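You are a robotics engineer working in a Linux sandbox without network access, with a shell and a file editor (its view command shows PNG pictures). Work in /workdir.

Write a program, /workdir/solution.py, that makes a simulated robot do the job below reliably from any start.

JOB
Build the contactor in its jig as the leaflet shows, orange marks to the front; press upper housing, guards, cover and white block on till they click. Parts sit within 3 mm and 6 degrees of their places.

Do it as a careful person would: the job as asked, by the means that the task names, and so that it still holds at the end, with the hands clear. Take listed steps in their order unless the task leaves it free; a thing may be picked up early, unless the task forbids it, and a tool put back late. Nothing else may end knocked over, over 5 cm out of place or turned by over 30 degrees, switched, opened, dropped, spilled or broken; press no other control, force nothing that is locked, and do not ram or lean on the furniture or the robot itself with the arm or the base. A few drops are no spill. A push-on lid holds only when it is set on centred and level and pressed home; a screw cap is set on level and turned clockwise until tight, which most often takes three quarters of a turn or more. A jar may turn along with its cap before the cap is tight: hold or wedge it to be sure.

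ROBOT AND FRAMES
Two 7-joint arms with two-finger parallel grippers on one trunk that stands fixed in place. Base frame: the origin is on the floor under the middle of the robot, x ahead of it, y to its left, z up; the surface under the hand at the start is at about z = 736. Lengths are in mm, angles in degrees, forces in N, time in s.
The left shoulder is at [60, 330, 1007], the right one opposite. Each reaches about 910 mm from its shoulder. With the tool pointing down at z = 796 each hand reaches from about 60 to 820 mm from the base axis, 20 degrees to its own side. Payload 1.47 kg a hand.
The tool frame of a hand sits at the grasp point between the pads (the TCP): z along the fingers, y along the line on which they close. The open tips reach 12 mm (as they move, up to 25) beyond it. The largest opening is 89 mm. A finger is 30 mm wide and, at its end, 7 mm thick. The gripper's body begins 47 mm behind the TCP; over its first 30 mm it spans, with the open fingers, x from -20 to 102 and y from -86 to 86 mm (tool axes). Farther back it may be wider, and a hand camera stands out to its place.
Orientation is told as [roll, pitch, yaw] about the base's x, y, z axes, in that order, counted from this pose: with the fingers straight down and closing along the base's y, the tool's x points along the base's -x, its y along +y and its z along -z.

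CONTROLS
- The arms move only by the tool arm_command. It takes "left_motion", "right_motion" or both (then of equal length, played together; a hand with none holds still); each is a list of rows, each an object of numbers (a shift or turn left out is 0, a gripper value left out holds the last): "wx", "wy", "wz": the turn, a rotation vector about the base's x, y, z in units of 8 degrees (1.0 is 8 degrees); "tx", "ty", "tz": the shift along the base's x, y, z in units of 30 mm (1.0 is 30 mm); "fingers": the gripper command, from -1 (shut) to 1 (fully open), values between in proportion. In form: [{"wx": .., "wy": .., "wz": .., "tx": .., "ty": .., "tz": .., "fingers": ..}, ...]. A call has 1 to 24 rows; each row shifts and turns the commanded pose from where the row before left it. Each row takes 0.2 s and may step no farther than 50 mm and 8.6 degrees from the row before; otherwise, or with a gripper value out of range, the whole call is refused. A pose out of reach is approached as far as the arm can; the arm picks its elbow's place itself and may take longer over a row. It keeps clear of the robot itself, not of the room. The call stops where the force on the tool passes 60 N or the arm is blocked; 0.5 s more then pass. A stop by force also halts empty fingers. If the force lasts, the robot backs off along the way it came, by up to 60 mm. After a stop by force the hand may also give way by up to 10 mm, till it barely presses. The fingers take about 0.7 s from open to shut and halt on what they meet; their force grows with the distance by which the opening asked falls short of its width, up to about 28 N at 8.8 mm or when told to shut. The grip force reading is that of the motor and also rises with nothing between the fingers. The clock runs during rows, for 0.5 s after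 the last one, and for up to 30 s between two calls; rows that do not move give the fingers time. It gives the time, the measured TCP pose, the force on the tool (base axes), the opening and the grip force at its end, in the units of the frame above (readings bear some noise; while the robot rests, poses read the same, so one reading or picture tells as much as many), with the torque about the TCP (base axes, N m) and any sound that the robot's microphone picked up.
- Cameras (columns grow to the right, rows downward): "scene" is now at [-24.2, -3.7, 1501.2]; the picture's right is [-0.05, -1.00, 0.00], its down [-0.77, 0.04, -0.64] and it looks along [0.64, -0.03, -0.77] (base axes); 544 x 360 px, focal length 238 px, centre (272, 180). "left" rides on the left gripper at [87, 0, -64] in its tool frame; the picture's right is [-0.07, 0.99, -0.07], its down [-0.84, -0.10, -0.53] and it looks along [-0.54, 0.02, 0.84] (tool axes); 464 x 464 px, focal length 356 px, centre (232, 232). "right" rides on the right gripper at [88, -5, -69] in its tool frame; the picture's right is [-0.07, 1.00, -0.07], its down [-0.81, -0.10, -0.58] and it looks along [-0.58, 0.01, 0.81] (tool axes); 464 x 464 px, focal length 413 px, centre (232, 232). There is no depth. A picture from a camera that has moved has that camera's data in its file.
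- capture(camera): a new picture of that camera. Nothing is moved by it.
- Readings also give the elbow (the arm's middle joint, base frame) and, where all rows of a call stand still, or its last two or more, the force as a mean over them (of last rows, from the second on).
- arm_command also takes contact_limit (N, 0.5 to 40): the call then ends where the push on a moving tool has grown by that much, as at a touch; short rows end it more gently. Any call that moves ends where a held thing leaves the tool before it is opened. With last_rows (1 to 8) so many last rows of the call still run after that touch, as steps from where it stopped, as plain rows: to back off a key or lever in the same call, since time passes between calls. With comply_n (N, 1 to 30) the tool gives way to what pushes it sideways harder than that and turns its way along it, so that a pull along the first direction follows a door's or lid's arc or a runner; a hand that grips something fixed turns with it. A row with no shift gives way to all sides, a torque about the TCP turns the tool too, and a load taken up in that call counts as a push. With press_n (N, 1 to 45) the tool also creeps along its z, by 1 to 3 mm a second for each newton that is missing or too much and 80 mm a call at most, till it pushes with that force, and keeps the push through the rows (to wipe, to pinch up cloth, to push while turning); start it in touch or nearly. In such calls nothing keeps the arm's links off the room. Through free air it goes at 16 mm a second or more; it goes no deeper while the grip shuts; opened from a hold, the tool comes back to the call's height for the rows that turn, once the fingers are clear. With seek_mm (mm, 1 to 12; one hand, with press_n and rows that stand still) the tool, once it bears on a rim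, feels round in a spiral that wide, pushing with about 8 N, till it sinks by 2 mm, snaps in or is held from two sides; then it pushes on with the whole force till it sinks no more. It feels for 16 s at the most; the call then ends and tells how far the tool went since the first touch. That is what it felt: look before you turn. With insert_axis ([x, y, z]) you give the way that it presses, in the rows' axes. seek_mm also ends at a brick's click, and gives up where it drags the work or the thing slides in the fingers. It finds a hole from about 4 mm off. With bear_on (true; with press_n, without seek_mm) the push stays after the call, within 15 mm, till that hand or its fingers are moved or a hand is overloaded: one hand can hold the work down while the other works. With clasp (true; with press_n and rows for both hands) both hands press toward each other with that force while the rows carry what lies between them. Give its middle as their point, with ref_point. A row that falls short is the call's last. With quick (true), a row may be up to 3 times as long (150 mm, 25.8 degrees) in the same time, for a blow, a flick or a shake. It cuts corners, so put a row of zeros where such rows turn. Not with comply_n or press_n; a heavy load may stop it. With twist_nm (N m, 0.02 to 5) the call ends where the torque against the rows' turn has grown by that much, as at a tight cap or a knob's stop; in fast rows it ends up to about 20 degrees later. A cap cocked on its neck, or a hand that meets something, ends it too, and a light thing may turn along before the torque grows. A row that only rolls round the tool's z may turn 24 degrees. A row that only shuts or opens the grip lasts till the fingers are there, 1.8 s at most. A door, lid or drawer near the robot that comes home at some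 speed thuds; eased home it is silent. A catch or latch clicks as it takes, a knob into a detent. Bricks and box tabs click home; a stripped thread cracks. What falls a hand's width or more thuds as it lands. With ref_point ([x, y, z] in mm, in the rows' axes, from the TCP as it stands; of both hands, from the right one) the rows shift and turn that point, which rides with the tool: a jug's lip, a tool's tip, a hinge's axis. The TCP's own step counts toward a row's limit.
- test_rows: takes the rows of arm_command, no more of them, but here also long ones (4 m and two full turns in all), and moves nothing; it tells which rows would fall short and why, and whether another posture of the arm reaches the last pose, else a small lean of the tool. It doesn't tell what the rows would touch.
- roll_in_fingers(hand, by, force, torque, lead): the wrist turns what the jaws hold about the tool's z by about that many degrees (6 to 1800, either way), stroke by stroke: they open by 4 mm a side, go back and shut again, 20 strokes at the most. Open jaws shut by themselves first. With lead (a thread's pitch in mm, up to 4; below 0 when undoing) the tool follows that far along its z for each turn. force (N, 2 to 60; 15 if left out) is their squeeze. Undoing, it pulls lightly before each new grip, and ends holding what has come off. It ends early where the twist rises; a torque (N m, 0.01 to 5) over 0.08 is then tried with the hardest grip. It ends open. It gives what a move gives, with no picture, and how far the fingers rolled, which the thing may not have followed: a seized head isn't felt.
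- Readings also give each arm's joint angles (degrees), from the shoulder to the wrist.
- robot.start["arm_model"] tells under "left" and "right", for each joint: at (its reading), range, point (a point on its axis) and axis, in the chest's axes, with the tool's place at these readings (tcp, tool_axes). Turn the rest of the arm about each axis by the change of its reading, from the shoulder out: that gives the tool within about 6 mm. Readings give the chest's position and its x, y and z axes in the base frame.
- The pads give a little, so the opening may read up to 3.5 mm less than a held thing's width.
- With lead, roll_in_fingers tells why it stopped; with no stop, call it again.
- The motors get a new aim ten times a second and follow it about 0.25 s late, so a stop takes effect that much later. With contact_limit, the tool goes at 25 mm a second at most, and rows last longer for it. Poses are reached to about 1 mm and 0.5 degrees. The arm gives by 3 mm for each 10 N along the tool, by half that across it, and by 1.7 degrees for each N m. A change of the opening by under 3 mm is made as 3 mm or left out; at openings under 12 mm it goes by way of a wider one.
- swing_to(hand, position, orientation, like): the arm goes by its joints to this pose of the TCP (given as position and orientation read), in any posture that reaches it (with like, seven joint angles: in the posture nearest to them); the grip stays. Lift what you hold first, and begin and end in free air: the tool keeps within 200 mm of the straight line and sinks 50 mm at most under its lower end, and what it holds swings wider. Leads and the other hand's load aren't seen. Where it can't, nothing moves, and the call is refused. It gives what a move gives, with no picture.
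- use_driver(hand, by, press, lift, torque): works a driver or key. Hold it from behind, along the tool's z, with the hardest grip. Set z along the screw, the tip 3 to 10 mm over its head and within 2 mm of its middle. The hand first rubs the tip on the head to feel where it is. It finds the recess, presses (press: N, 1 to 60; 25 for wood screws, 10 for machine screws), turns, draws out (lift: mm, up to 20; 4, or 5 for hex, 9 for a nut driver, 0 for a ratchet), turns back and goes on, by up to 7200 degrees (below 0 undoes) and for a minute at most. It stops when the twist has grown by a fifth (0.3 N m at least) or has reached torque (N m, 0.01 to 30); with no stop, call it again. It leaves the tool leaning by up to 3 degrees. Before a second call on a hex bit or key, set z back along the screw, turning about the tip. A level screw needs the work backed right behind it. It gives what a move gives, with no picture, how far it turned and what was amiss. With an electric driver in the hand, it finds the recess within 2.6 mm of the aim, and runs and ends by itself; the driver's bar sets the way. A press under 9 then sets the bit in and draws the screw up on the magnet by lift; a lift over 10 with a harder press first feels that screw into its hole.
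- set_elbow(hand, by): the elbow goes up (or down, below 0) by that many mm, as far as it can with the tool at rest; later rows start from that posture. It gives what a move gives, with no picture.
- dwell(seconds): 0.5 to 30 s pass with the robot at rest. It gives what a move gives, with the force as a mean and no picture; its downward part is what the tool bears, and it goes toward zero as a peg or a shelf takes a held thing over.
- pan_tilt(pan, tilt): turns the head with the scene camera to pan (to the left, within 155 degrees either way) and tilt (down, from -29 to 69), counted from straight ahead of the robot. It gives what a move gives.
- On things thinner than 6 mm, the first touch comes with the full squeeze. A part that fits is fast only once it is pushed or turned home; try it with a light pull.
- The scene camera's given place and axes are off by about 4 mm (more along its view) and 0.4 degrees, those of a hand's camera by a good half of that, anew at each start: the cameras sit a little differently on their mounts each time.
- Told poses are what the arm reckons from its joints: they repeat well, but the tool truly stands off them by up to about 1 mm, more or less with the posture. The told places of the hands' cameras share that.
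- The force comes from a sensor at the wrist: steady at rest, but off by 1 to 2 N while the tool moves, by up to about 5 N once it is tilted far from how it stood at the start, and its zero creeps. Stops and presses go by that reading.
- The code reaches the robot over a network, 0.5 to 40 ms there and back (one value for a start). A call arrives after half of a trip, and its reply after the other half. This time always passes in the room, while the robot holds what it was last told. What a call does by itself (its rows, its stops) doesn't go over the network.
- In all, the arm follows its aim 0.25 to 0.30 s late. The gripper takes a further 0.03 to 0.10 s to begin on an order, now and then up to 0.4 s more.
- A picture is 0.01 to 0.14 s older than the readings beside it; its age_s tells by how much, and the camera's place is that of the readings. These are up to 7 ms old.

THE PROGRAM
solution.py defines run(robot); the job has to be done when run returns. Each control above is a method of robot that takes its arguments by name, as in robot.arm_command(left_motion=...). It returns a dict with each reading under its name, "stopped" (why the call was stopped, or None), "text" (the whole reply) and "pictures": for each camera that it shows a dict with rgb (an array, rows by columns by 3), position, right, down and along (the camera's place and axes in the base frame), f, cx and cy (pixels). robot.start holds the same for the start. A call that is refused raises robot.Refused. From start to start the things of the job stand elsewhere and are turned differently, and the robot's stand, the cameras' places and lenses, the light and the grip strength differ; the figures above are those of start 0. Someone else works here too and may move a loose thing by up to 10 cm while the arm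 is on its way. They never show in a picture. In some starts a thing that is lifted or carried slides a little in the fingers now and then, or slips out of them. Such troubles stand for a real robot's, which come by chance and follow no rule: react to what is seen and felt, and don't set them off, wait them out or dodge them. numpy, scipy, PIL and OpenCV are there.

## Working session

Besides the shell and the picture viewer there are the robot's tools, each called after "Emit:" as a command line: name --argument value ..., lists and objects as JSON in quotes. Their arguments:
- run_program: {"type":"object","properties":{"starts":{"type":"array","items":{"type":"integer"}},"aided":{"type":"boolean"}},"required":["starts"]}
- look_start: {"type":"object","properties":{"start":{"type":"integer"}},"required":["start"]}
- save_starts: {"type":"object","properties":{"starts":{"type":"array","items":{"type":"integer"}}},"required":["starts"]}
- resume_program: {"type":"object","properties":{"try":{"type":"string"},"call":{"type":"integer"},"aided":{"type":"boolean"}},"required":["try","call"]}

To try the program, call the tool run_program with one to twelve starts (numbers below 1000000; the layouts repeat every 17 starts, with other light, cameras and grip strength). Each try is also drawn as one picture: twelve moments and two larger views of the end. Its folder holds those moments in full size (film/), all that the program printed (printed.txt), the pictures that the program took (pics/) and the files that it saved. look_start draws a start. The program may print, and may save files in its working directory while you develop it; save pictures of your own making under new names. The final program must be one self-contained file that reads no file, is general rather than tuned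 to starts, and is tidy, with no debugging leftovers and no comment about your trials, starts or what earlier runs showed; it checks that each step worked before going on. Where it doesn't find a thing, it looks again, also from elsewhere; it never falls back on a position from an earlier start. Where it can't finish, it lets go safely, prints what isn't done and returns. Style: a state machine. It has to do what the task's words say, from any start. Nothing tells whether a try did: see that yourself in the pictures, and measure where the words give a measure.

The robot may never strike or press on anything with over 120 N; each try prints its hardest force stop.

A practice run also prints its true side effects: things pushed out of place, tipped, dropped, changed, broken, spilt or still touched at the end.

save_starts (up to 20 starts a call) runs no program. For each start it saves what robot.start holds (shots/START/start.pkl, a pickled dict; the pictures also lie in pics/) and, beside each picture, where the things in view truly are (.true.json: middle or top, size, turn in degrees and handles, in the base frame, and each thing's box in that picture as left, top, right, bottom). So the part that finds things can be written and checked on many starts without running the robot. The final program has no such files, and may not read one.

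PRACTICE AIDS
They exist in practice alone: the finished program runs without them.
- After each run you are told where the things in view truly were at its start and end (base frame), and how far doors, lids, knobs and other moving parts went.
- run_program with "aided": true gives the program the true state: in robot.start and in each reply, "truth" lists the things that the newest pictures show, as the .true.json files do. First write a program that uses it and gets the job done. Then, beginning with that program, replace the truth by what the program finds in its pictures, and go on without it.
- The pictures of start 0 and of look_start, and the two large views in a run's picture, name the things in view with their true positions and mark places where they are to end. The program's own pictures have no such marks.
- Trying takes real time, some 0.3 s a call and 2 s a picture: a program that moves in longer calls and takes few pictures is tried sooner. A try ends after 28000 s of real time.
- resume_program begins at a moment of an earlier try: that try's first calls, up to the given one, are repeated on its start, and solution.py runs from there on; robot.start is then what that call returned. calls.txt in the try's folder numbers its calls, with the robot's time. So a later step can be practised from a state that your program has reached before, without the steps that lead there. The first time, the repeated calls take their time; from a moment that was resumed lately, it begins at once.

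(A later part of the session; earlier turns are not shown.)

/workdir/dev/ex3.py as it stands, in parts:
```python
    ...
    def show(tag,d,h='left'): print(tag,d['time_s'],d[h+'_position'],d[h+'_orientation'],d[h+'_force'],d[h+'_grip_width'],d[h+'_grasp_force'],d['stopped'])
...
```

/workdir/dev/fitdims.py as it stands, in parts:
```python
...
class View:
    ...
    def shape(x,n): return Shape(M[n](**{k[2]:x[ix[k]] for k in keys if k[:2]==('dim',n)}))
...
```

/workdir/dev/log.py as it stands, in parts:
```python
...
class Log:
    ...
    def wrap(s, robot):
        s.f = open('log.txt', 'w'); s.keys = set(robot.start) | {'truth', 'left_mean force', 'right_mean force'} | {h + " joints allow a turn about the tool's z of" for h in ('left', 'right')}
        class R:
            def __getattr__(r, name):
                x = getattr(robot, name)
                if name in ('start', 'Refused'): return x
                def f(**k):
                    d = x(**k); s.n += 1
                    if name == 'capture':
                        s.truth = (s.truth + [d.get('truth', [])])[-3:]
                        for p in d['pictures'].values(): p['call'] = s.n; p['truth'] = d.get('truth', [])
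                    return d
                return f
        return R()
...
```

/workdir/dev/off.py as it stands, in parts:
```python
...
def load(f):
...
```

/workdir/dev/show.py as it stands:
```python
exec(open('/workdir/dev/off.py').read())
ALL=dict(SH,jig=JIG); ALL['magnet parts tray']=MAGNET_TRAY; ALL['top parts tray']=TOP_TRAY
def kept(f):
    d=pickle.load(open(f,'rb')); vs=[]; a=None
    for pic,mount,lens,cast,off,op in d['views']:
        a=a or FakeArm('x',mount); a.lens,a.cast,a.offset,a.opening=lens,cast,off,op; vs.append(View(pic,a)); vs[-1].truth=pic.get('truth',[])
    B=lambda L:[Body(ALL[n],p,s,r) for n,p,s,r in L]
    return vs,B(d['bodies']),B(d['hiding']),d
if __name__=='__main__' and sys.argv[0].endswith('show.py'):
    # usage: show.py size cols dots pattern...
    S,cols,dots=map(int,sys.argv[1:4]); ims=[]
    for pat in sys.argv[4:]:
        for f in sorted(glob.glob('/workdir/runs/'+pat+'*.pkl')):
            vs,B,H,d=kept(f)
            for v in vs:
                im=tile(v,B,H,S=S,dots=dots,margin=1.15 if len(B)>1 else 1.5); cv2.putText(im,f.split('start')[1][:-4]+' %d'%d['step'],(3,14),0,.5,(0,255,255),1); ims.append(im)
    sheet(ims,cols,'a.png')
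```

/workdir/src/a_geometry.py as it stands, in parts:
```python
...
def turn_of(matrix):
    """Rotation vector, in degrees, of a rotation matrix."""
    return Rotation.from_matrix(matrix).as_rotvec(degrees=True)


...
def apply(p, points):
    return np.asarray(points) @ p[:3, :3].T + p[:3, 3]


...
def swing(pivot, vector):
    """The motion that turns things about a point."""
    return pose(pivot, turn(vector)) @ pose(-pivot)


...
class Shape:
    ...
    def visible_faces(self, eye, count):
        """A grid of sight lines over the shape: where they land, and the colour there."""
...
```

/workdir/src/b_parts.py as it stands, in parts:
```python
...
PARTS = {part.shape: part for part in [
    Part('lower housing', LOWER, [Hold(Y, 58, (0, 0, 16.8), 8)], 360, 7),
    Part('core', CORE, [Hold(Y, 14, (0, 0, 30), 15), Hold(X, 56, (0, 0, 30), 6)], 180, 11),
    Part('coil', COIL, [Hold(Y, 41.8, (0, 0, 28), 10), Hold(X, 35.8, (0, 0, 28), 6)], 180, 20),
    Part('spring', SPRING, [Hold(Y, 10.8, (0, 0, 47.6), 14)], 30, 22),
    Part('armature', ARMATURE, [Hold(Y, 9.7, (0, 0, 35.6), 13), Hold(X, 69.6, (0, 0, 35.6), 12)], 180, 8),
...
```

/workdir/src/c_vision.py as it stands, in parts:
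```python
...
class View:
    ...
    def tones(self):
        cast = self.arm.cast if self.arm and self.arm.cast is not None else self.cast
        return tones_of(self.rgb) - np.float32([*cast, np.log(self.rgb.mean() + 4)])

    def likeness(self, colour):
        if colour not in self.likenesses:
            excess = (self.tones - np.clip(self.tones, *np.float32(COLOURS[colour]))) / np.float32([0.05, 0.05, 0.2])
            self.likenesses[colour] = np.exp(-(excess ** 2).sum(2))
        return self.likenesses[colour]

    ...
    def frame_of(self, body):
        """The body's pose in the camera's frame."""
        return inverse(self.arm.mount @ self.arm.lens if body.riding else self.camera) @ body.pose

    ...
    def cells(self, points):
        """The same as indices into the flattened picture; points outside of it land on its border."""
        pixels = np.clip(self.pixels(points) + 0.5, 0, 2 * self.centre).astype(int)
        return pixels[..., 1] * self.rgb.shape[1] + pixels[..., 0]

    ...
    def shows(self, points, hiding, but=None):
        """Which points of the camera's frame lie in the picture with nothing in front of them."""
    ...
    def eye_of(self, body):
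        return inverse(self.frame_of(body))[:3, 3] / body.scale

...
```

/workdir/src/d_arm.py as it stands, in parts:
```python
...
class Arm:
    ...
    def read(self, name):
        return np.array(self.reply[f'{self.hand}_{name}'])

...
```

Emit:
run_program --starts '[1,2,5,13]' --aided true

```text
start 1: the program ran to its end; ended at 339 s after 175 calls; force stops 0; side effects: none; picture: runs/010_start1/film.png
truly, at the start (base frame, mm): lower housing middle [635.0, 379.0, 752.0], turned 96.0 degrees; laminated core middle [523.0, 442.0, 755.0], turned 0.0 degrees; contactor coil middle [534.0, 383.0, 754.0], turned 175.0 degrees; return spring middle [502.0, 318.0, 764.0], turned -106.0 degrees; return spring middle [518.0, 262.0, 764.0], turned 46.0 degrees; armature middle [630.0, 296.0, 759.0], turned 21.0 degrees; contact bridge middle [526.0, -61.0, 746.0], turned 156.0 degrees; contact bridge middle [555.0, -81.0, 746.0], turned -60.0 degrees; contact bridge middle [555.0, -122.0, 746.0], turned 23.0 degrees; upper housing middle [686.0, -38.0, 767.0], turned 111.0 degrees; terminal guard middle [607.0, -214.0, 751.0], turned 53.0 degrees; terminal guard middle [655.0, -183.0, 751.0], turned -112.0 degrees; arc cover middle [715.0, -155.0, 759.0], turned 101.0 degrees; auxiliary block middle [604.0, -99.0, 752.0], turned -25.0 degrees; magnet parts tray middle [579.0, 350.0, 744.0], turned -97.0 degrees; top parts tray middle [639.0, -124.0, 741.0], turned -72.0 degrees
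truly, at the end (base frame, mm): lower housing middle [624.0, 113.0, 758.0], turned -85.0 degrees; laminated core middle [623.0, 113.0, 765.0], turned 95.0 degrees; contactor coil middle [623.0, 113.0, 774.0], turned -85.0 degrees; return spring middle [620.0, 150.0, 774.0], turned 113.0 degrees; return spring middle [627.0, 76.0, 774.0], turned -103.0 degrees; armature middle [624.0, 291.0, 759.0], turned 12.0 degrees; contact bridge middle [526.0, -61.0, 746.0], turned 156.0 degrees; contact bridge middle [555.0, -122.0, 746.0], turned 23.0 degrees; upper housing middle [686.0, -38.0, 767.0], turned 111.0 degrees; terminal guard middle [607.0, -214.0, 751.0], turned 53.0 degrees; terminal guard middle [655.0, -183.0, 751.0], turned -112.0 degrees; arc cover middle [715.0, -155.0, 759.0], turned 101.0 degrees; auxiliary block middle [604.0, -99.0, 752.0], turned -25.0 degrees; magnet parts tray middle [579.0, 350.0, 744.0], turned -97.0 degrees; top parts tray middle [639.0, -124.0, 741.0], turned -72.0 degrees; leaflet middle [951.0, 73.0, 871.0], turned -89.0 degrees

start 2: the program ran to its end; ended at 144 s after 53 calls; force stops 0; side effects: none; picture: runs/010_start2/film.png
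truly, at the start (base frame, mm): lower housing middle [653.0, -327.0, 756.0], turned -95.0 degrees; laminated core middle [504.0, -342.0, 759.0], turned 62.0 degrees; contactor coil middle [540.0, -365.0, 758.0], turned 164.0 degrees; return spring middle [524.0, -462.0, 767.0], turned -36.0 degrees; return spring middle [561.0, -466.0, 767.0], turned -83.0 degrees; armature middle [674.0, -441.0, 763.0], turned 99.0 degrees; contact bridge middle [506.0, 203.0, 751.0], turned -57.0 degrees; contact bridge middle [496.0, 148.0, 751.0], turned -96.0 degrees; contact bridge middle [496.0, 111.0, 751.0], turned 86.0 degrees; upper housing middle [636.0, 148.0, 770.0], turned 109.0 degrees; terminal guard middle [516.0, 12.0, 755.0], turned 31.0 degrees; terminal guard middle [572.0, 39.0, 755.0], turned 89.0 degrees; arc cover middle [639.0, 17.0, 763.0], turned -90.0 degrees; auxiliary block middle [567.0, 128.0, 756.0], turned -163.0 degrees; magnet parts tray middle [592.0, -396.0, 748.0], turned -85.0 degrees; top parts tray middle [583.0, 95.0, 745.0], turned -90.0 degrees
truly, at the end (base frame, mm): lower housing middle [627.0, -352.0, 756.0], turned -95.0 degrees; laminated core middle [504.0, -342.0, 759.0], turned 62.0 degrees; contactor coil middle [540.0, -365.0, 758.0], turned 164.0 degrees; return spring middle [524.0, -462.0, 767.0], turned -36.0 degrees; return spring middle [561.0, -466.0, 767.0], turned -83.0 degrees; armature middle [674.0, -441.0, 763.0], turned 99.0 degrees; contact bridge middle [506.0, 203.0, 751.0], turned -57.0 degrees; contact bridge middle [496.0, 148.0, 751.0], turned -96.0 degrees; contact bridge middle [496.0, 111.0, 751.0], turned 86.0 degrees; upper housing middle [636.0, 148.0, 770.0], turned 109.0 degrees; terminal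 guard middle [516.0, 12.0, 755.0], turned 31.0 degrees; terminal guard middle [572.0, 39.0, 755.0], turned 89.0 degrees; arc cover middle [639.0, 17.0, 763.0], turned -90.0 degrees; auxiliary block middle [567.0, 128.0, 756.0], turned -163.0 degrees; magnet parts tray middle [592.0, -396.0, 748.0], turned -85.0 degrees; leaflet middle [964.0, -202.0, 870.0], turned -98.0 degrees

start 5: the program ran to its end; ended at 717 s after 408 calls; force stops 0; side effects: none; picture: runs/010_start5/film.png
truly, at the start (base frame, mm): lower housing middle [540.0, -313.0, 759.0], turned 95.0 degrees; laminated core middle [632.0, -367.0, 761.0], turned 101.0 degrees; contactor coil middle [616.0, -290.0, 760.0], turned -151.0 degrees; armature middle [540.0, -212.0, 765.0], turned 143.0 degrees; contact bridge middle [538.0, 356.0, 754.0], turned -94.0 degrees; contact bridge middle [560.0, 303.0, 754.0], turned 49.0 degrees; contact bridge middle [552.0, 256.0, 754.0], turned 133.0 degrees; upper housing middle [689.0, 278.0, 773.0], turned 80.0 degrees; terminal guard middle [530.0, 185.0, 758.0], turned -44.0 degrees; terminal guard middle [599.0, 181.0, 758.0], turned 107.0 degrees; arc cover middle [671.0, 168.0, 765.0], turned 160.0 degrees; auxiliary block middle [619.0, 318.0, 759.0], turned 54.0 degrees; top parts tray middle [612.0, 256.0, 748.0], turned -100.0 degrees
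truly, at the end (base frame, mm): lower housing middle [624.0, -45.0, 764.0], turned -96.0 degrees; upper housing middle [624.0, -45.0, 794.0], turned -96.0 degrees; terminal guard middle [601.0, -43.0, 824.0], turned 84.0 degrees; terminal guard middle [646.0, -47.0, 824.0], turned 84.0 degrees; arc cover middle [624.0, -45.0, 831.0], turned -96.0 degrees; auxiliary block middle [624.0, -45.0, 857.0], turned -95.0 degrees; magnet parts tray middle [586.0, -282.0, 751.0], turned 88.0 degrees

start 13: the program ran to its end; ended at 445 s after 237 calls; force stops 0; side effects: none; picture: runs/010_start13/film.png
truly, at the start (base frame, mm): lower housing middle [608.0, -267.0, 757.0], turned 68.0 degrees; laminated core middle [689.0, -323.0, 760.0], turned 154.0 degrees; contactor coil middle [698.0, -276.0, 759.0], turned -44.0 degrees; armature middle [626.0, -188.0, 764.0], turned 150.0 degrees; contact bridge middle [655.0, 149.0, 753.0], turned 156.0 degrees; contact bridge middle [664.0, 195.0, 753.0], turned 122.0 degrees; contact bridge middle [663.0, 242.0, 753.0], turned 135.0 degrees; upper housing middle [546.0, 168.0, 772.0], turned -53.0 degrees; terminal guard middle [641.0, 320.0, 757.0], turned 40.0 degrees; terminal guard middle [579.0, 300.0, 757.0], turned -85.0 degrees; arc cover middle [510.0, 279.0, 764.0], turned -54.0 degrees; auxiliary block middle [612.0, 214.0, 757.0], turned 137.0 degrees; top parts tray middle [587.0, 249.0, 747.0], turned 102.0 degrees
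truly, at the end (base frame, mm): lower housing middle [676.0, 26.0, 763.0], turned -80.0 degrees; armature middle [676.0, 26.0, 805.0], turned 100.0 degrees; contact bridge middle [655.0, 149.0, 753.0], turned 156.0 degrees; contact bridge middle [664.0, 195.0, 753.0], turned 122.0 degrees; contact bridge middle [666.0, 241.0, 753.0], turned 141.0 degrees; upper housing middle [676.0, 26.0, 793.0], turned -80.0 degrees; terminal guard middle [641.0, 320.0, 757.0], turned 40.0 degrees; terminal guard middle [579.0, 300.0, 757.0], turned -85.0 degrees; arc cover middle [510.0, 280.0, 764.0], turned -54.0 degrees; auxiliary block middle [612.0, 215.0, 757.0], turned 137.0 degrees; top parts tray middle [587.0, 249.0, 747.0], turned 102.0 degrees; leaflet middle [1012.0, 38.0, 879.0], turned -88.0 degrees; magnet parts tray middle [669.0, -246.0, 749.0], turned 70.0 degrees
```

```bash
cd /workdir && for n in 1 2 13; do echo "--- $n"; grep '^jig' runs/010_start$n/log.txt; grep -v '^    #' runs/010_start$n/log.txt | tail -7 | cut -c1-220; done; sed -i "s/s.keys = set(robot.start) | {'truth', 'left_mean force', 'right_mean force'}/s.keys = set(robot.start) | {'truth', 'left_mean force', 'right_mean force'}/" dev/log.py; echo; grep -v '^    #[0-9]' runs/010_start5/log.txt | grep -v -e '^survey' -e '^plan' -e 'bear [19]0* ' -e '^held' -e '^built' -e '^close' -e '^grip'| cut -c1-130 | awk '/=====/{printf "\n"} {printf "%s | ", $0}' | sed 's/  */ /g'
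```

```text
--- 1
jig [624.6 112.2 747. ] -84.55 100.24 0.88 [-0.6  0.3 -0.2]
jig [624.3 112.7 746.5] -84.52 100.15 0.83 [-2.6 -0.2  7.5]
===== 5 armature
close 0.71 0.68 armature [630.0, 296.0, 759.0] err [ 0.3 -0.4  1.1] -0.14 tilt 0.00 0
plan 12.4 grip 0.0 9.72 23.72 [ 0.   0.  -1.   0.   0.  47.9]
grip 0.18 [-1.5  0.5  0.2]
LOST armature [628.8 295.2 813.5] 0.00
[{'name': 'armature', 'centre': [624.0, 291.0, 759.0], 'size': [86.0, 16.0, 38.0], 'yaw': 12.0, 'tilt': 0, 'foot_top_z': [740.0, 778.0]}]
cpu 53.91
--- 2
jig [ 621.4 -161.5  750.4] -94.20 96.99 0.87 [ 0.3  1.9 -2.2]
jig [ 621.5 -160.8  750. ] -94.24 97.40 0.92 [ 1.3 -0.5  3.5]
===== 0 lower housing
close 0.86 0.88 lower housing [653.0, -327.0, 756.0] err [-0.6 -0.3  0.4] 0.22 tilt 0.00 0
plan 20.1 grip 2.9 56.37 70.37 [-0.1  0.  -1.   1.9  0.  33.5]
grip -11.67 [ 0.6  0.9 -9.1]
LOST lower housing [ 654.  -328.5  790.5] 44.70
[{'name': 'lower housing', 'centre': [627.0, -352.0, 756.0], 'size': [93.0, 56.0, 24.0], 'yaw': -95.0, 'tilt': 0, 'foot_top_z': [744.0, 768.0]}]
cpu 51.84
--- 13
jig [677.1  25.2 751.3] -79.55 94.97 0.88 [-3.5  2.6  2.3]
jig [675.8  25.5 752.5] -79.63 94.58 0.89 [ 1.   1.1 -3.3]
===== 7 contact bridge
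close 0.60 0.59 contact bridge [663.0, 242.0, 753.0] err [ 1.   0.4 -0.5] 0.81 tilt 0.00 0
plan 15.2 grip 1.2 25.55 39.55 [ 0.   0.  -1.   0.   0.  32.4]
grip 0.05 [-0.9 -0.1  0.8]
LOST contact bridge [666.3 204.1 863.4] 13.60
[{'name': 'contact bridge', 'centre': [655.0, 149.0, 753.0], 'size': [8.0, 26.0, 13.0], 'yaw': 156.0, 'tilt': 0, 'foot_top_z': [746.0, 759.0]}, {'name': 'contact bridge', 'centre': [664.0, 195.0, 753.0], 'size': [8.0, 26
cpu 57.46

jig [624.6 -44.1 753.5] -95.42 93.56 0.90 [-1.4 1. 0. ] | jig [623.9 -45.5 753. ] -95.46 93.73 0.88 [-3.5 0.2 3.8] | 
===== 0 lower housing | align 0.66 0.76 [-0.5 0. 0.2] [-0.1 0.3 -0.1] guide [ 0. -0.3 0.2] | lower [-0.6 0.3 3.8] | borne [-0.7 0.3 3.1] | lower [-0.7 0.4 3.2] | borne [-0.9 0.4 3.5] | lower [ 0.2 1.1 -0.5] | borne [ 0.2 1.1 -0.5] | insert (2.5, 0) [ 1.3 0.3 -0.5] | inspect 0.65 [ 0.2 -0. 0. ] [ 0.2 0.2 -0.1] | 
===== 1 core | align 0.40 0.66 [-0.3 -0.1 0.1] [ 0.2 0.4 -0.3] guide [ 0.6 0.1 -0.2] | lower [-0.6 -0.3 5. ] | borne [-0.5 -0.9 3.1] | lower [-0.3 -0.7 0. ] | borne [-0.5 -0.6 0.1] | insert (0, 0) [ 0.7 -0.3 0.1] | inspect 0.53 [-0.3 -0.2 0.1] [ 0.3 0.4 -0.3] | 
===== 2 coil | align 0.74 0.24 [-0.5 0.1 0.3] [-0.2 0. 0.2] guide [ 0.1 -0.1 0. ] | lower [-0.5 0. -0.1] | borne [-0.5 -0.9 0.1] | insert (0, 0) [ 1.1 -0.5 0.1] | inspect 0.80 [ 0.4 -0.5 -0.1] [ 0.3 0.1 -0.3] | 
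===== 3 spring | align 0.35 0.52 [-2. -0.3 -0. ] [ 0.5 -3.2 0. ] guide [-0.6 -0.1 0. ] | lower [-0.9 0.2 -1.2] | borne [-1.9 -0.3 -1.1] | insert (0, 0) [ 1.6 0.3 -1.1] | inspect 0.62 [ 0.2 -0.5 0.2] [-0.8 -0.9 -0.1] | 
===== 4 spring | align 0.29 0.56 [-0.7 -0.1 0. ] [ 0.4 -1.1 -0. ] guide [-0.1 0. -0. ] | lower [-1.2 0.6 -0.9] | borne [-1.4 0.5 -0.9] | insert (0, 0) [ 1.3 -0.5 -0.9] | inspect 0.51 [ 0.6 0.5 -0.4] [ 1.9 -0.9 -0. ] | 
===== 5 armature | align 0.12 0.54 [ 0.2 0.4 -0.3] [-0.7 0.6 -0.2] guide [-0.5 -0.2 -0.2] | lower [1.6 0.5 0.3] | borne [-0.2 0.2 0.6] | insert (0, 0) [-0.2 0. 0.6] | inspect 0.20 [-0.7 -0. 0.2] [ 0.6 0.2 -0.7] | 
===== 6 upper housing | align 0.78 0.43 [-0.5 -0. 0.4] [-0.1 0.1 -0.1] guide [ 0.4 0.3 -0. ] | lower [ 1.1 -0.1 1.5] | borne [ 0.9 -0.2 1.4] | insert (0, 0) [0.1 1. 1.4] | top [0.7 1. 0.1] | # bear 12 [ 0.8 -0.7 5.6] [-0.01, 0.04, 0.0] [ 1.3 -1.2 4.9] | # bear 22 [ 3.1 -2.4 12.7] [-0.06, -0.09, 0.04] [ 3.6 -2.3 11.5] | # bear 32 [ 4. -2.6 20.1] [-0.14, -0.2, 0.05] [ 6.2 -3.4 18.5] | # bear 40 [ 6. -3.5 28. ] [-0.14, -0.28, 0.24] [ 8.3 -4.5 26. ] | # bear 46 [ 6.3 -2.9 34.4] [-0.21, -0.33, 0.1] [10.3 -5.5 32. ] | # bear 50 [-0.5 0.7 2.1] [0.02, 0.05, -0.03] [0. 0. 0.] | top after [-0.5 1.4 -1.1] | clicks 1 of 1 | inspect 0.83 [-0.4 -0.3 -0.4] [-0.1 0.4 0. ] | 
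===== 7 contact bridge | align 0.69 0.67 [-0.3 -0. 0.2] [-0. 0. -0.] guide [ 0.4 0.6 -0. ] | lower [ 0.6 -0.5 0.5] | borne [-1.2 0.4 0.3] | insert (0, 0) [-0.3 -1.2 0.3] | inspect 0.63 [-0.7 -0.6 0.3] [ 0.6 -0.4 -0. ] | 
===== 8 contact bridge | align 0.39 0.64 [-0.7 0.1 -0. ] [ 0.3 0.3 -0. ] guide [ 0.1 -0.1 0. ] | lower [-0.2 -0. 0.3] | borne [-1.3 0.4 0.4] | insert (0, 0) [-0.2 -1.1 0.4] | inspect 0.65 [-0.8 -0.8 0.2] [ 0.5 -0.4 0. ] | 
===== 9 contact bridge | align 0.39 0.67 [-0.6 0.1 0.2] [-0. -0. 0.] guide [-0. 0. -0.] | lower [-1. -0.7 -0.1] | borne [-1.2 -0.5 0. ] | insert (0, 0) [ 0.6 -1.1 0. ] | inspect 0.61 [-0.5 -0.8 0.4] [ 0.3 -0.1 0.2] | 
===== 10 guard | align 0.83 0.75 [-0.8 0. 0.7] [-0.2 0.9 -0.1] guide [-0.6 -0.2 0. ] | lower [-0.8 -0. 0.5] | borne [-1.1 -0.1 -0.5] | lower [-0.7 -0.2 -0.6] | borne [-1.5 -0.1 -0.8] | insert (0, 0) [ 0.3 -1.1 -0.9] | clicks 2 of 2 | inspect 0.88 [ 0.2 0.2 -0.2] [-0.2 -0. 0.1] | 
===== 11 guard | align 0.83 0.67 [-0.6 -0.1 0.4] [ 0.1 1.5 -0.1] guide [ 0.3 0.2 -0.2] | lower [-0.3 0.4 0.2] | borne [-0.4 -0.1 -1. ] | lower [-0.3 -0.2 -1. ] | borne [-0.4 -0. -1. ] | insert (0, 0) [ 0.1 -0.5 -0.9] | clicks 3 of 3 | inspect 0.87 [-0.2 0.3 -0.1] [-0.1 0. -0.1] | 
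===== 12 cover | align 0.71 0.72 [-0.3 0. -0.2] [0. 0.2 0.1] guide [ 0.5 0. -0. ] | lower [0.1 0.1 0.5] | borne [0.2 0.2 0.6] | insert (0, 0) [0. 0.1 0.6] | top [-0.2 1. 0.3] | # bear 12 [ 1.9 -1.3 4.4] [-0.1, -0.12, 0.0] [ 1.4 -0.7 5.3] | # bear 22 [ 1.9 -1.1 12.5] [-0.04, -0.1, 0.06] [ 2.9 -1.5 12.1] | top after [-2.1 2.6 -0.6] | clicks 4 of 4 | inspect 0.77 [-0.7 0.1 -0.7] [0.2 0. 0.2] | 
===== 13 white block | align 0.57 0.66 [0.4 0.1 0.7] [-0.3 0.6 0. ] guide [0.9 0.1 0.2] | lower [0.8 0.8 1.9] | borne [0.1 0.7 1.7] | insert (0, 0) [-0.7 0.2 1.7] | top [-0.3 -0.2 -0.1] | # bear 12 [ 0.3 -0.7 6.1] [-0.03, -0.07, 0.01] [ 1.7 -1.1 5.2] | # bear 22 [ 3.5 -1.4 12. ] [-0.09, -0.21, 0.0] [ 3.8 -2.2 11.4] | top after [-0.3 -0.3 -1.4] | clicks 5 of 5 | inspect 0.83 [-0.8 0.1 0.1] [-0.1 0.1 0.3] | cpu 64.72 | 
```

```bash
cd /workdir && for n in 1 13; do grep -B4 '^LOST' runs/010_start$n/log.txt | cut -c1-330; done;  grep -B8 '^LOST' runs/010_start2/log.txt | cut -c1-200; grep -B4 -A3 'bear 50' runs/010_start5/log.txt | cut -c1-400; grep -h -e heard -e 'bear [2-5]' runs/010_start13/log.txt | cut -c1-250;  grep -A12 '^align' runs/010_start5/log.txt | head -16 | cut -c1-150
```

```text
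    #166 t324 l 9 ('contact_limit', 5) [628.7 295.1 788.1] F [-0.2 -0.3 -0.4] w 23.20 j [ 52  54 -62 100  54  61  -8] 
    #167 t325 l 2 [628.7 295.  788.1] F [-0.2 -0.2 -0.3] w 9.90 j [ 52  54 -62 100  54  61  -8] 
grip 0.18 [-1.5  0.5  0.2]
    #168 t326 l 3 [628.5 295.7 813. ] F [-0.2 -0.2 -0.5] w 0.00 j [ 54  52 -64 100  52  64  -7] stopped in row 3 (left hand): the held thing left the tool; the commanded pose is now the measured one stopped in row 3 (left hand): the held thing left the tool; the commanded pose is now the measured one
LOST armature [628.8 295.2 813.5] 0.00
    #228 t428 l 2 [663.5 243.1 777.6] F [0.2 0.2 0.5] w 25.60 j [ 30  44 -27  92  24  51 -51]  stops so far: 1
grip 0.05 [-0.9 -0.1  0.8]
    #229 t430 l 3 [663.6 243.5 802.2] F [ 0.3 -0.1 -0.2] w 25.60 j [ 30  41 -28  91  23  53 -50]  stops so far: 1
    #230 t431 l 13 [666.3 204.1 863.4] F [0.4 0.  0.1] w 13.60 j [ 34  38 -29  86  20  62 -50] stopped in row 5 (left hand): the held thing left the tool; the commanded pose is now the measured one stops so far: 1 stopped in row 5 (left hand): the held thing left the tool; the commanded pose is now the measured one
LOST contact bridge [666.3 204.1 863.4] 13.60
    #40 t118 r 14 [ 643.4 -319.2  867.4] F [-0.1  0.5 -0.6] w 88.80 j [  46   43  -58   95   40   65 -109] 
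close 0.86 0.88 lower housing [653.0, -327.0, 756.0] err [-0.6 -0.3  0.4] 0.22 tilt 0.00 0
plan 20.1 grip 2.9 56.37 70.37 [-0.1  0.  -1.   1.9  0.  33.5]
    #42 t122 r 2 [ 652.8 -328.3  848.2] F [ 0.2  0.  -0.6] w 69.90 j [  40   44  -54   94   44   65 -112] 
    #43 t125 r 12 ('contact_limit', 5) [ 652.7 -328.2  796.8] F [ 0.4  0.1 -0.5] w 69.90 j [  38   48  -51   95   48   60 -115] 
    #44 t127 r 8 ('contact_limit', 5) [ 653.2 -328.8  786.5] F [ 0.7 -0.4  0.1] w 69.90 j [  38   49  -50   95   49   59 -115] TOUCH stopped in row 8 (right hand): the force on the tool changed by as 
    #45 t129 r 2 [ 654.  -327.7  790.1] F [-0.4  0.9  6.2] w 44.70 j [  38   49  -50   94   48   60 -115] 
grip -11.67 [ 0.6  0.9 -9.1]
LOST lower housing [ 654.  -328.5  790.5] 44.70
    # bear 40 [ 6.  -3.5 28. ] [-0.14, -0.28, 0.24] [ 8.3 -4.5 26. ]
    #219 t409 l 4 [623.1 -42.8 839. ] F [ 6.3 -2.8 35.2] w 14.10 j [ 58  58 -45  63  39  73 101] 
    # bear 46 [ 6.3 -2.9 34.4] [-0.21, -0.33, 0.1] [10.3 -5.5 32. ]
    #220 t410 l 4 [623.8 -42.8 838.9] F [-0.5  0.8  2.9] w 12.70 j [ 58  58 -45  64  38  72 101] stopped in row 4 (left hand): the arm was blocked; the commanded pose is now the measured one heard: snap stops so far: 1 stopped in row 4 (left hand): the arm was blocked; the commanded pose is now the measured one
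    # bear 50 [-0.5  0.7  2.1] [0.02, 0.05, -0.03] [0. 0. 0.]
    #221 t411 l 2 [623.8 -42.8 839. ] F [-0.1 -0.2  3.2] w 17.70 j [ 58  58 -44  63  38  73 101] stopped in row 2 (left hand): the held thing left the tool; the commanded pose is now the measured one stops so far: 1 stopped in row 2 (left hand): the held thing left the tool; the commanded pose is now the measured one
top after [-0.5  1.4 -1.1]
    #222 t412 l 2 [623.9 -42.9 861. ] F [-0.1 -0.1  0. ] w 17.70 j [ 57  57 -45  62  37  75 102]  stops so far: 1
    # bear 22 [ 3.3 -1.4 12.2] [-0.09, -0.15, 0.01] [ 4.3 -1.7 13.2]
    # bear 32 [ 4.  -1.6 21.7] [-0.13, -0.19, 0.04] [ 6.5 -3.4 21.6]
    # bear 40 [ 7.  -2.2 27. ] [-0.22, -0.3, 0.14] [ 9.6 -4.5 29.4]
    #214 t405 l 4 [676.2  26.4 837.7] F [0.1 1.1 2.2] w 13.60 j [ 39  55 -24  59  20  70 -62] stopped in row 4 (left hand): the arm was blocked; the commanded pose is now the measured one heard: snap stops so far: 1 stopped in row 4 (left hand): the 
    # bear 46 [-0.2  1.2  0.9] [0.0, 0.03, 0.01] [0. 0. 0.]
align 0.66 0.76 [-0.5  0.   0.2] [-0.1  0.3 -0.1] guide [ 0.  -0.3  0.2]
held lower housing [623.0, -43.0, 781.0] err [0.3 0.1 0.9] 0.14 tilt 0.38 0
    #51 t137 r 1 [622.4 -45.4 802.3] F [ 0.  -0.1 -0.8] w 54.00 j [ 41  43 -18  85  15  54 -66] 
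    #52 t138 r 4 ('contact_limit', 5) [622.7 -45.2 794.2] F [-0.1 -0.1 -0.6] w 54.00 j [ 40  44 -18  85  15  54 -66] 
    #53 t140 r 11 ('contact_limit', 4) [623.  -46.  788.6] F [ 0.5 -0.9 -0.2] w 54.00 j [ 40  44 -18  85  15  53 -66] TOUCH stopped in row 9 (right ha
  lower [-0.6  0.3  3.8]
    #54 t142 r 4 [622.6 -45.7 788.9] F [ 3.9 -0.9  3.6] w 54.00 j [ 40  44 -18  85  15  53 -66] 
    # bear 9 [3.4 0.  3.8] [-0.01, -0.03, 0.04] [1.8 1.3 4. ]
    #55 t143 r 3 [623.  -46.2 787.7] F [4.2 0.1 4.2] w 54.00 j [ 40  44 -18  85  15  53 -66] 
    # bear 10 [3.7 1.  4.4] [-0.04, -0.05, 0.03] [2.4 2.  4.5]
    #56 t144 r 2 [622.9 -46.  787.9] F [ 2.  -1.5  0.7] w 54.00 j [ 40  45 -18  84  15  54 -66] 
  borne [-0.7  0.3  3.1]
    #57 t145 r 5 ('contact_limit', 4) [622.9 -45.9 788. ] F [ 2.  -1.   0.3] w 54.00 j [ 40  45 -18  84  15  54 -66] TOUCH stopped in row 4 (right han
--
align 0.40 0.66 [-0.3 -0.1  0.1] [ 0.2  0.4 -0.3] guide [ 0.6  0.1 -0.2]
held laminated core [621.0, -46.0, 801.0] err [0.9 0.9 0.8] 0.08 tilt 0.59 1
```

```bash
cd /workdir && cat > dev/t17.py <<'EOF'
exec(open('/workdir/dev/off.py').read())
from scipy.optimize import nnls
def jac(model,q):
    chain,joints=np.eye(4),[]
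    for point,axis,change in zip(model['point'],model['axis'],q-model['at']):
        point,axis=apply(chain,point),chain[:3,:3]@axis; joints.append((point,axis)); chain=swing(point,axis*change)@chain
    return np.array([[*np.cross(a,apply(chain,model['tcp'])-p),*a] for p,a in joints])
A=[];b=[];Fs=[]
W=np.array([1,1,1,400,400,400])
for f in glob.glob('/workdir/runs/010*/bears.pkl'):
    for d in pickle.load(open(f,'rb')):
        F=d['F']-(0,0,-.3)
        if F[2]<3.5: continue
        J=jac(d['model'],d['q']); tau=J@np.r_[F,d['T']*1000]
        e=np.r_[(d['tool']-d['aim'])[:3,3],np.radians(turn_of(d['tool'][:3,:3]@d['aim'][:3,:3].T))]
        A.append((J*tau[:,None]).T*W[:,None]*1e-6); b.append(e*W); Fs.append(F)
c,_=nnls(np.vstack(A),np.concatenate(b)); print(1/c)
for a,e,F in zip(A,b,Fs):
    if F[2]>11: print(F,e,e-a@c)
print(np.std([e-a@c for a,e in zip(A,b)],0))
EOF
python dev/t17.py
```

```text
[ inf 0.76 0.55 0.73  inf 2.68 0.37]
[ 3.1 -2.3 13.8] [ 3.58 -2.25 11.49 -2.87 -6.6  -1.49] [-0.5  -0.05 -0.19  1.44  0.28 -0.95]
[ 4.  -2.5 21.2] [  6.22  -3.37  18.46  -3.28 -11.41  -1.13] [-0.05 -0.28  0.75  3.14 -0.96 -0.46]
[ 6.  -3.4 29.1] [  8.33  -4.54  25.99  -5.74 -15.23  -0.14] [-0.46 -0.53  1.61  2.98 -0.76  0.45]
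[ 6.3 -2.8 35.5] [ 10.32  -5.45  32.04  -8.4  -17.87  -0.47] [-0.3  -0.88  2.67  2.   -0.47  0.29]
[ 1.7 -0.9 13.8] [ 2.86 -1.51 12.07 -5.94 -9.06  0.06] [-0.93  0.28  0.41 -1.47 -2.17  0.21]
[ 3.4 -1.2 12.8] [  3.85  -2.23  11.38  -4.57 -10.59  -1.26] [ 0.29 -0.8  -0.16 -0.29 -3.59 -1.12]
[ 3.6 -1.5 13.8] [ 4.34 -1.72 13.2  -6.   -8.39  0.  ] [-0.4   0.38  0.16 -2.05 -0.06  0.41]
[ 4.3 -1.7 23.3] [  6.51  -3.37  21.55  -6.36 -15.02  -1.19] [-1.19 -0.04  0.24  0.09 -1.52 -0.63]
[ 7.3 -2.3 28.6] [  9.57  -4.48  29.42  -8.98 -18.61  -0.9 ] [-0.32 -0.53  2.53 -1.05 -1.37 -0.39]
[0.52 0.62 0.78 1.29 1.19 1.11]/workdir/dev/t17.py:17: RuntimeWarning: divide by zero encountered in divide
  c,_=nnls(np.vstack(A),np.concatenate(b)); print(1/c)
```

```bash
cd /workdir && cat > dev/t18.py <<'EOF'
exec(open('/workdir/dev/show.py').read())
# colour statistics: per run and colour, mean likeness and median tones
def stats(items):
    out={}
    for vs,B,H in items:
        for v in vs:
            for b in B:
                if b.shape not in PARTS: continue
                pts,col=b.shape.visible_faces(v.eye_of(b),24); pts=apply(v.frame_of(b),pts*b.scale); sh=v.shows(pts,[*B,*H],b); cells=v.cells(pts[sh]); col=col[sh]
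                m=col==b.shape.colour
                if m.sum()>30: out.setdefault(PARTS[b.shape].name,[]).append(np.column_stack([v.likeness(b.shape.colour).take(cells[m]),v.tones.reshape(-1,3)[cells[m]]]))
    return {k:np.vstack(x) for k,x in out.items()}
S={}
for run in sorted(glob.glob('/workdir/runs/'+sys.argv[1])):
    for tag in sys.argv[3:]:
        for k,x in stats([kept(f)[:3] for f in sorted(glob.glob(run+'/k*_%s.pkl'%tag))]).items(): S.setdefault(k,[]).append((x[:,0].mean(),run.split('start')[1]+tag[0],np.percentile(x[:,1:],(15,85),axis=0).T.round(2).tolist()))
for k,L in S.items():
    L.sort(); print(k,'median %.2f'%np.median([l[0] for l in L]))
    for l in L[:int(sys.argv[2])]:
        if l[0]<.7: print('    %.2f'%l[0],l[1],np.array(l[2]).ravel())
EOF
python dev/t18.py '0[01][09]_start*' 3 survey close align inspect
```

```text
upper housing median 0.94
cover median 0.75
    0.67 13s [-0.16 -0.    0.01  0.16 -0.9  -0.33]
    0.67 2s [-0.14  0.01 -0.    0.14 -0.85  0.03]
    0.68 5s [-0.16  0.02 -0.01  0.12 -1.02 -0.06]
guard median 0.95
white block median 0.94
contact bridge median 0.80
    0.62 0a [ 0.52  1.27 -1.   -0.33 -0.95 -0.54]
    0.68 5a [ 0.45  1.06 -0.66 -0.33 -1.32  0.5 ]
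lower housing median 0.90
armature median 0.79
    0.14 5c [ 0.78  1.09 -0.68 -0.33 -1.17 -0.57]
    0.14 5c [ 0.78  1.11 -0.7  -0.31 -1.2  -0.56]
    0.22 5i [ 0.69  1.16 -0.8  -0.26 -1.02 -0.25]
core median 0.87
    0.46 5a [-0.15  0.11 -0.05  0.13 -2.26 -0.07]
    0.46 5a [-0.16  0.11 -0.05  0.13 -2.29 -0.05]
    0.59 13a [-0.18  0.01 -0.04  0.03 -1.79 -0.24]
coil median 0.81
    0.70 13a [ 0.02  0.04 -0.11 -0.08 -0.3   0.31]
spring median 0.95
    0.42 5i [-0.03  0.09 -0.09  0.05 -1.99  0.16]
    0.65 5a [-0.07  0.02 -0.09 -0.   -0.92  0.11]
    0.66 0a [-0.06  0.01 -0.05  0.01 -0.87  0.29]
```

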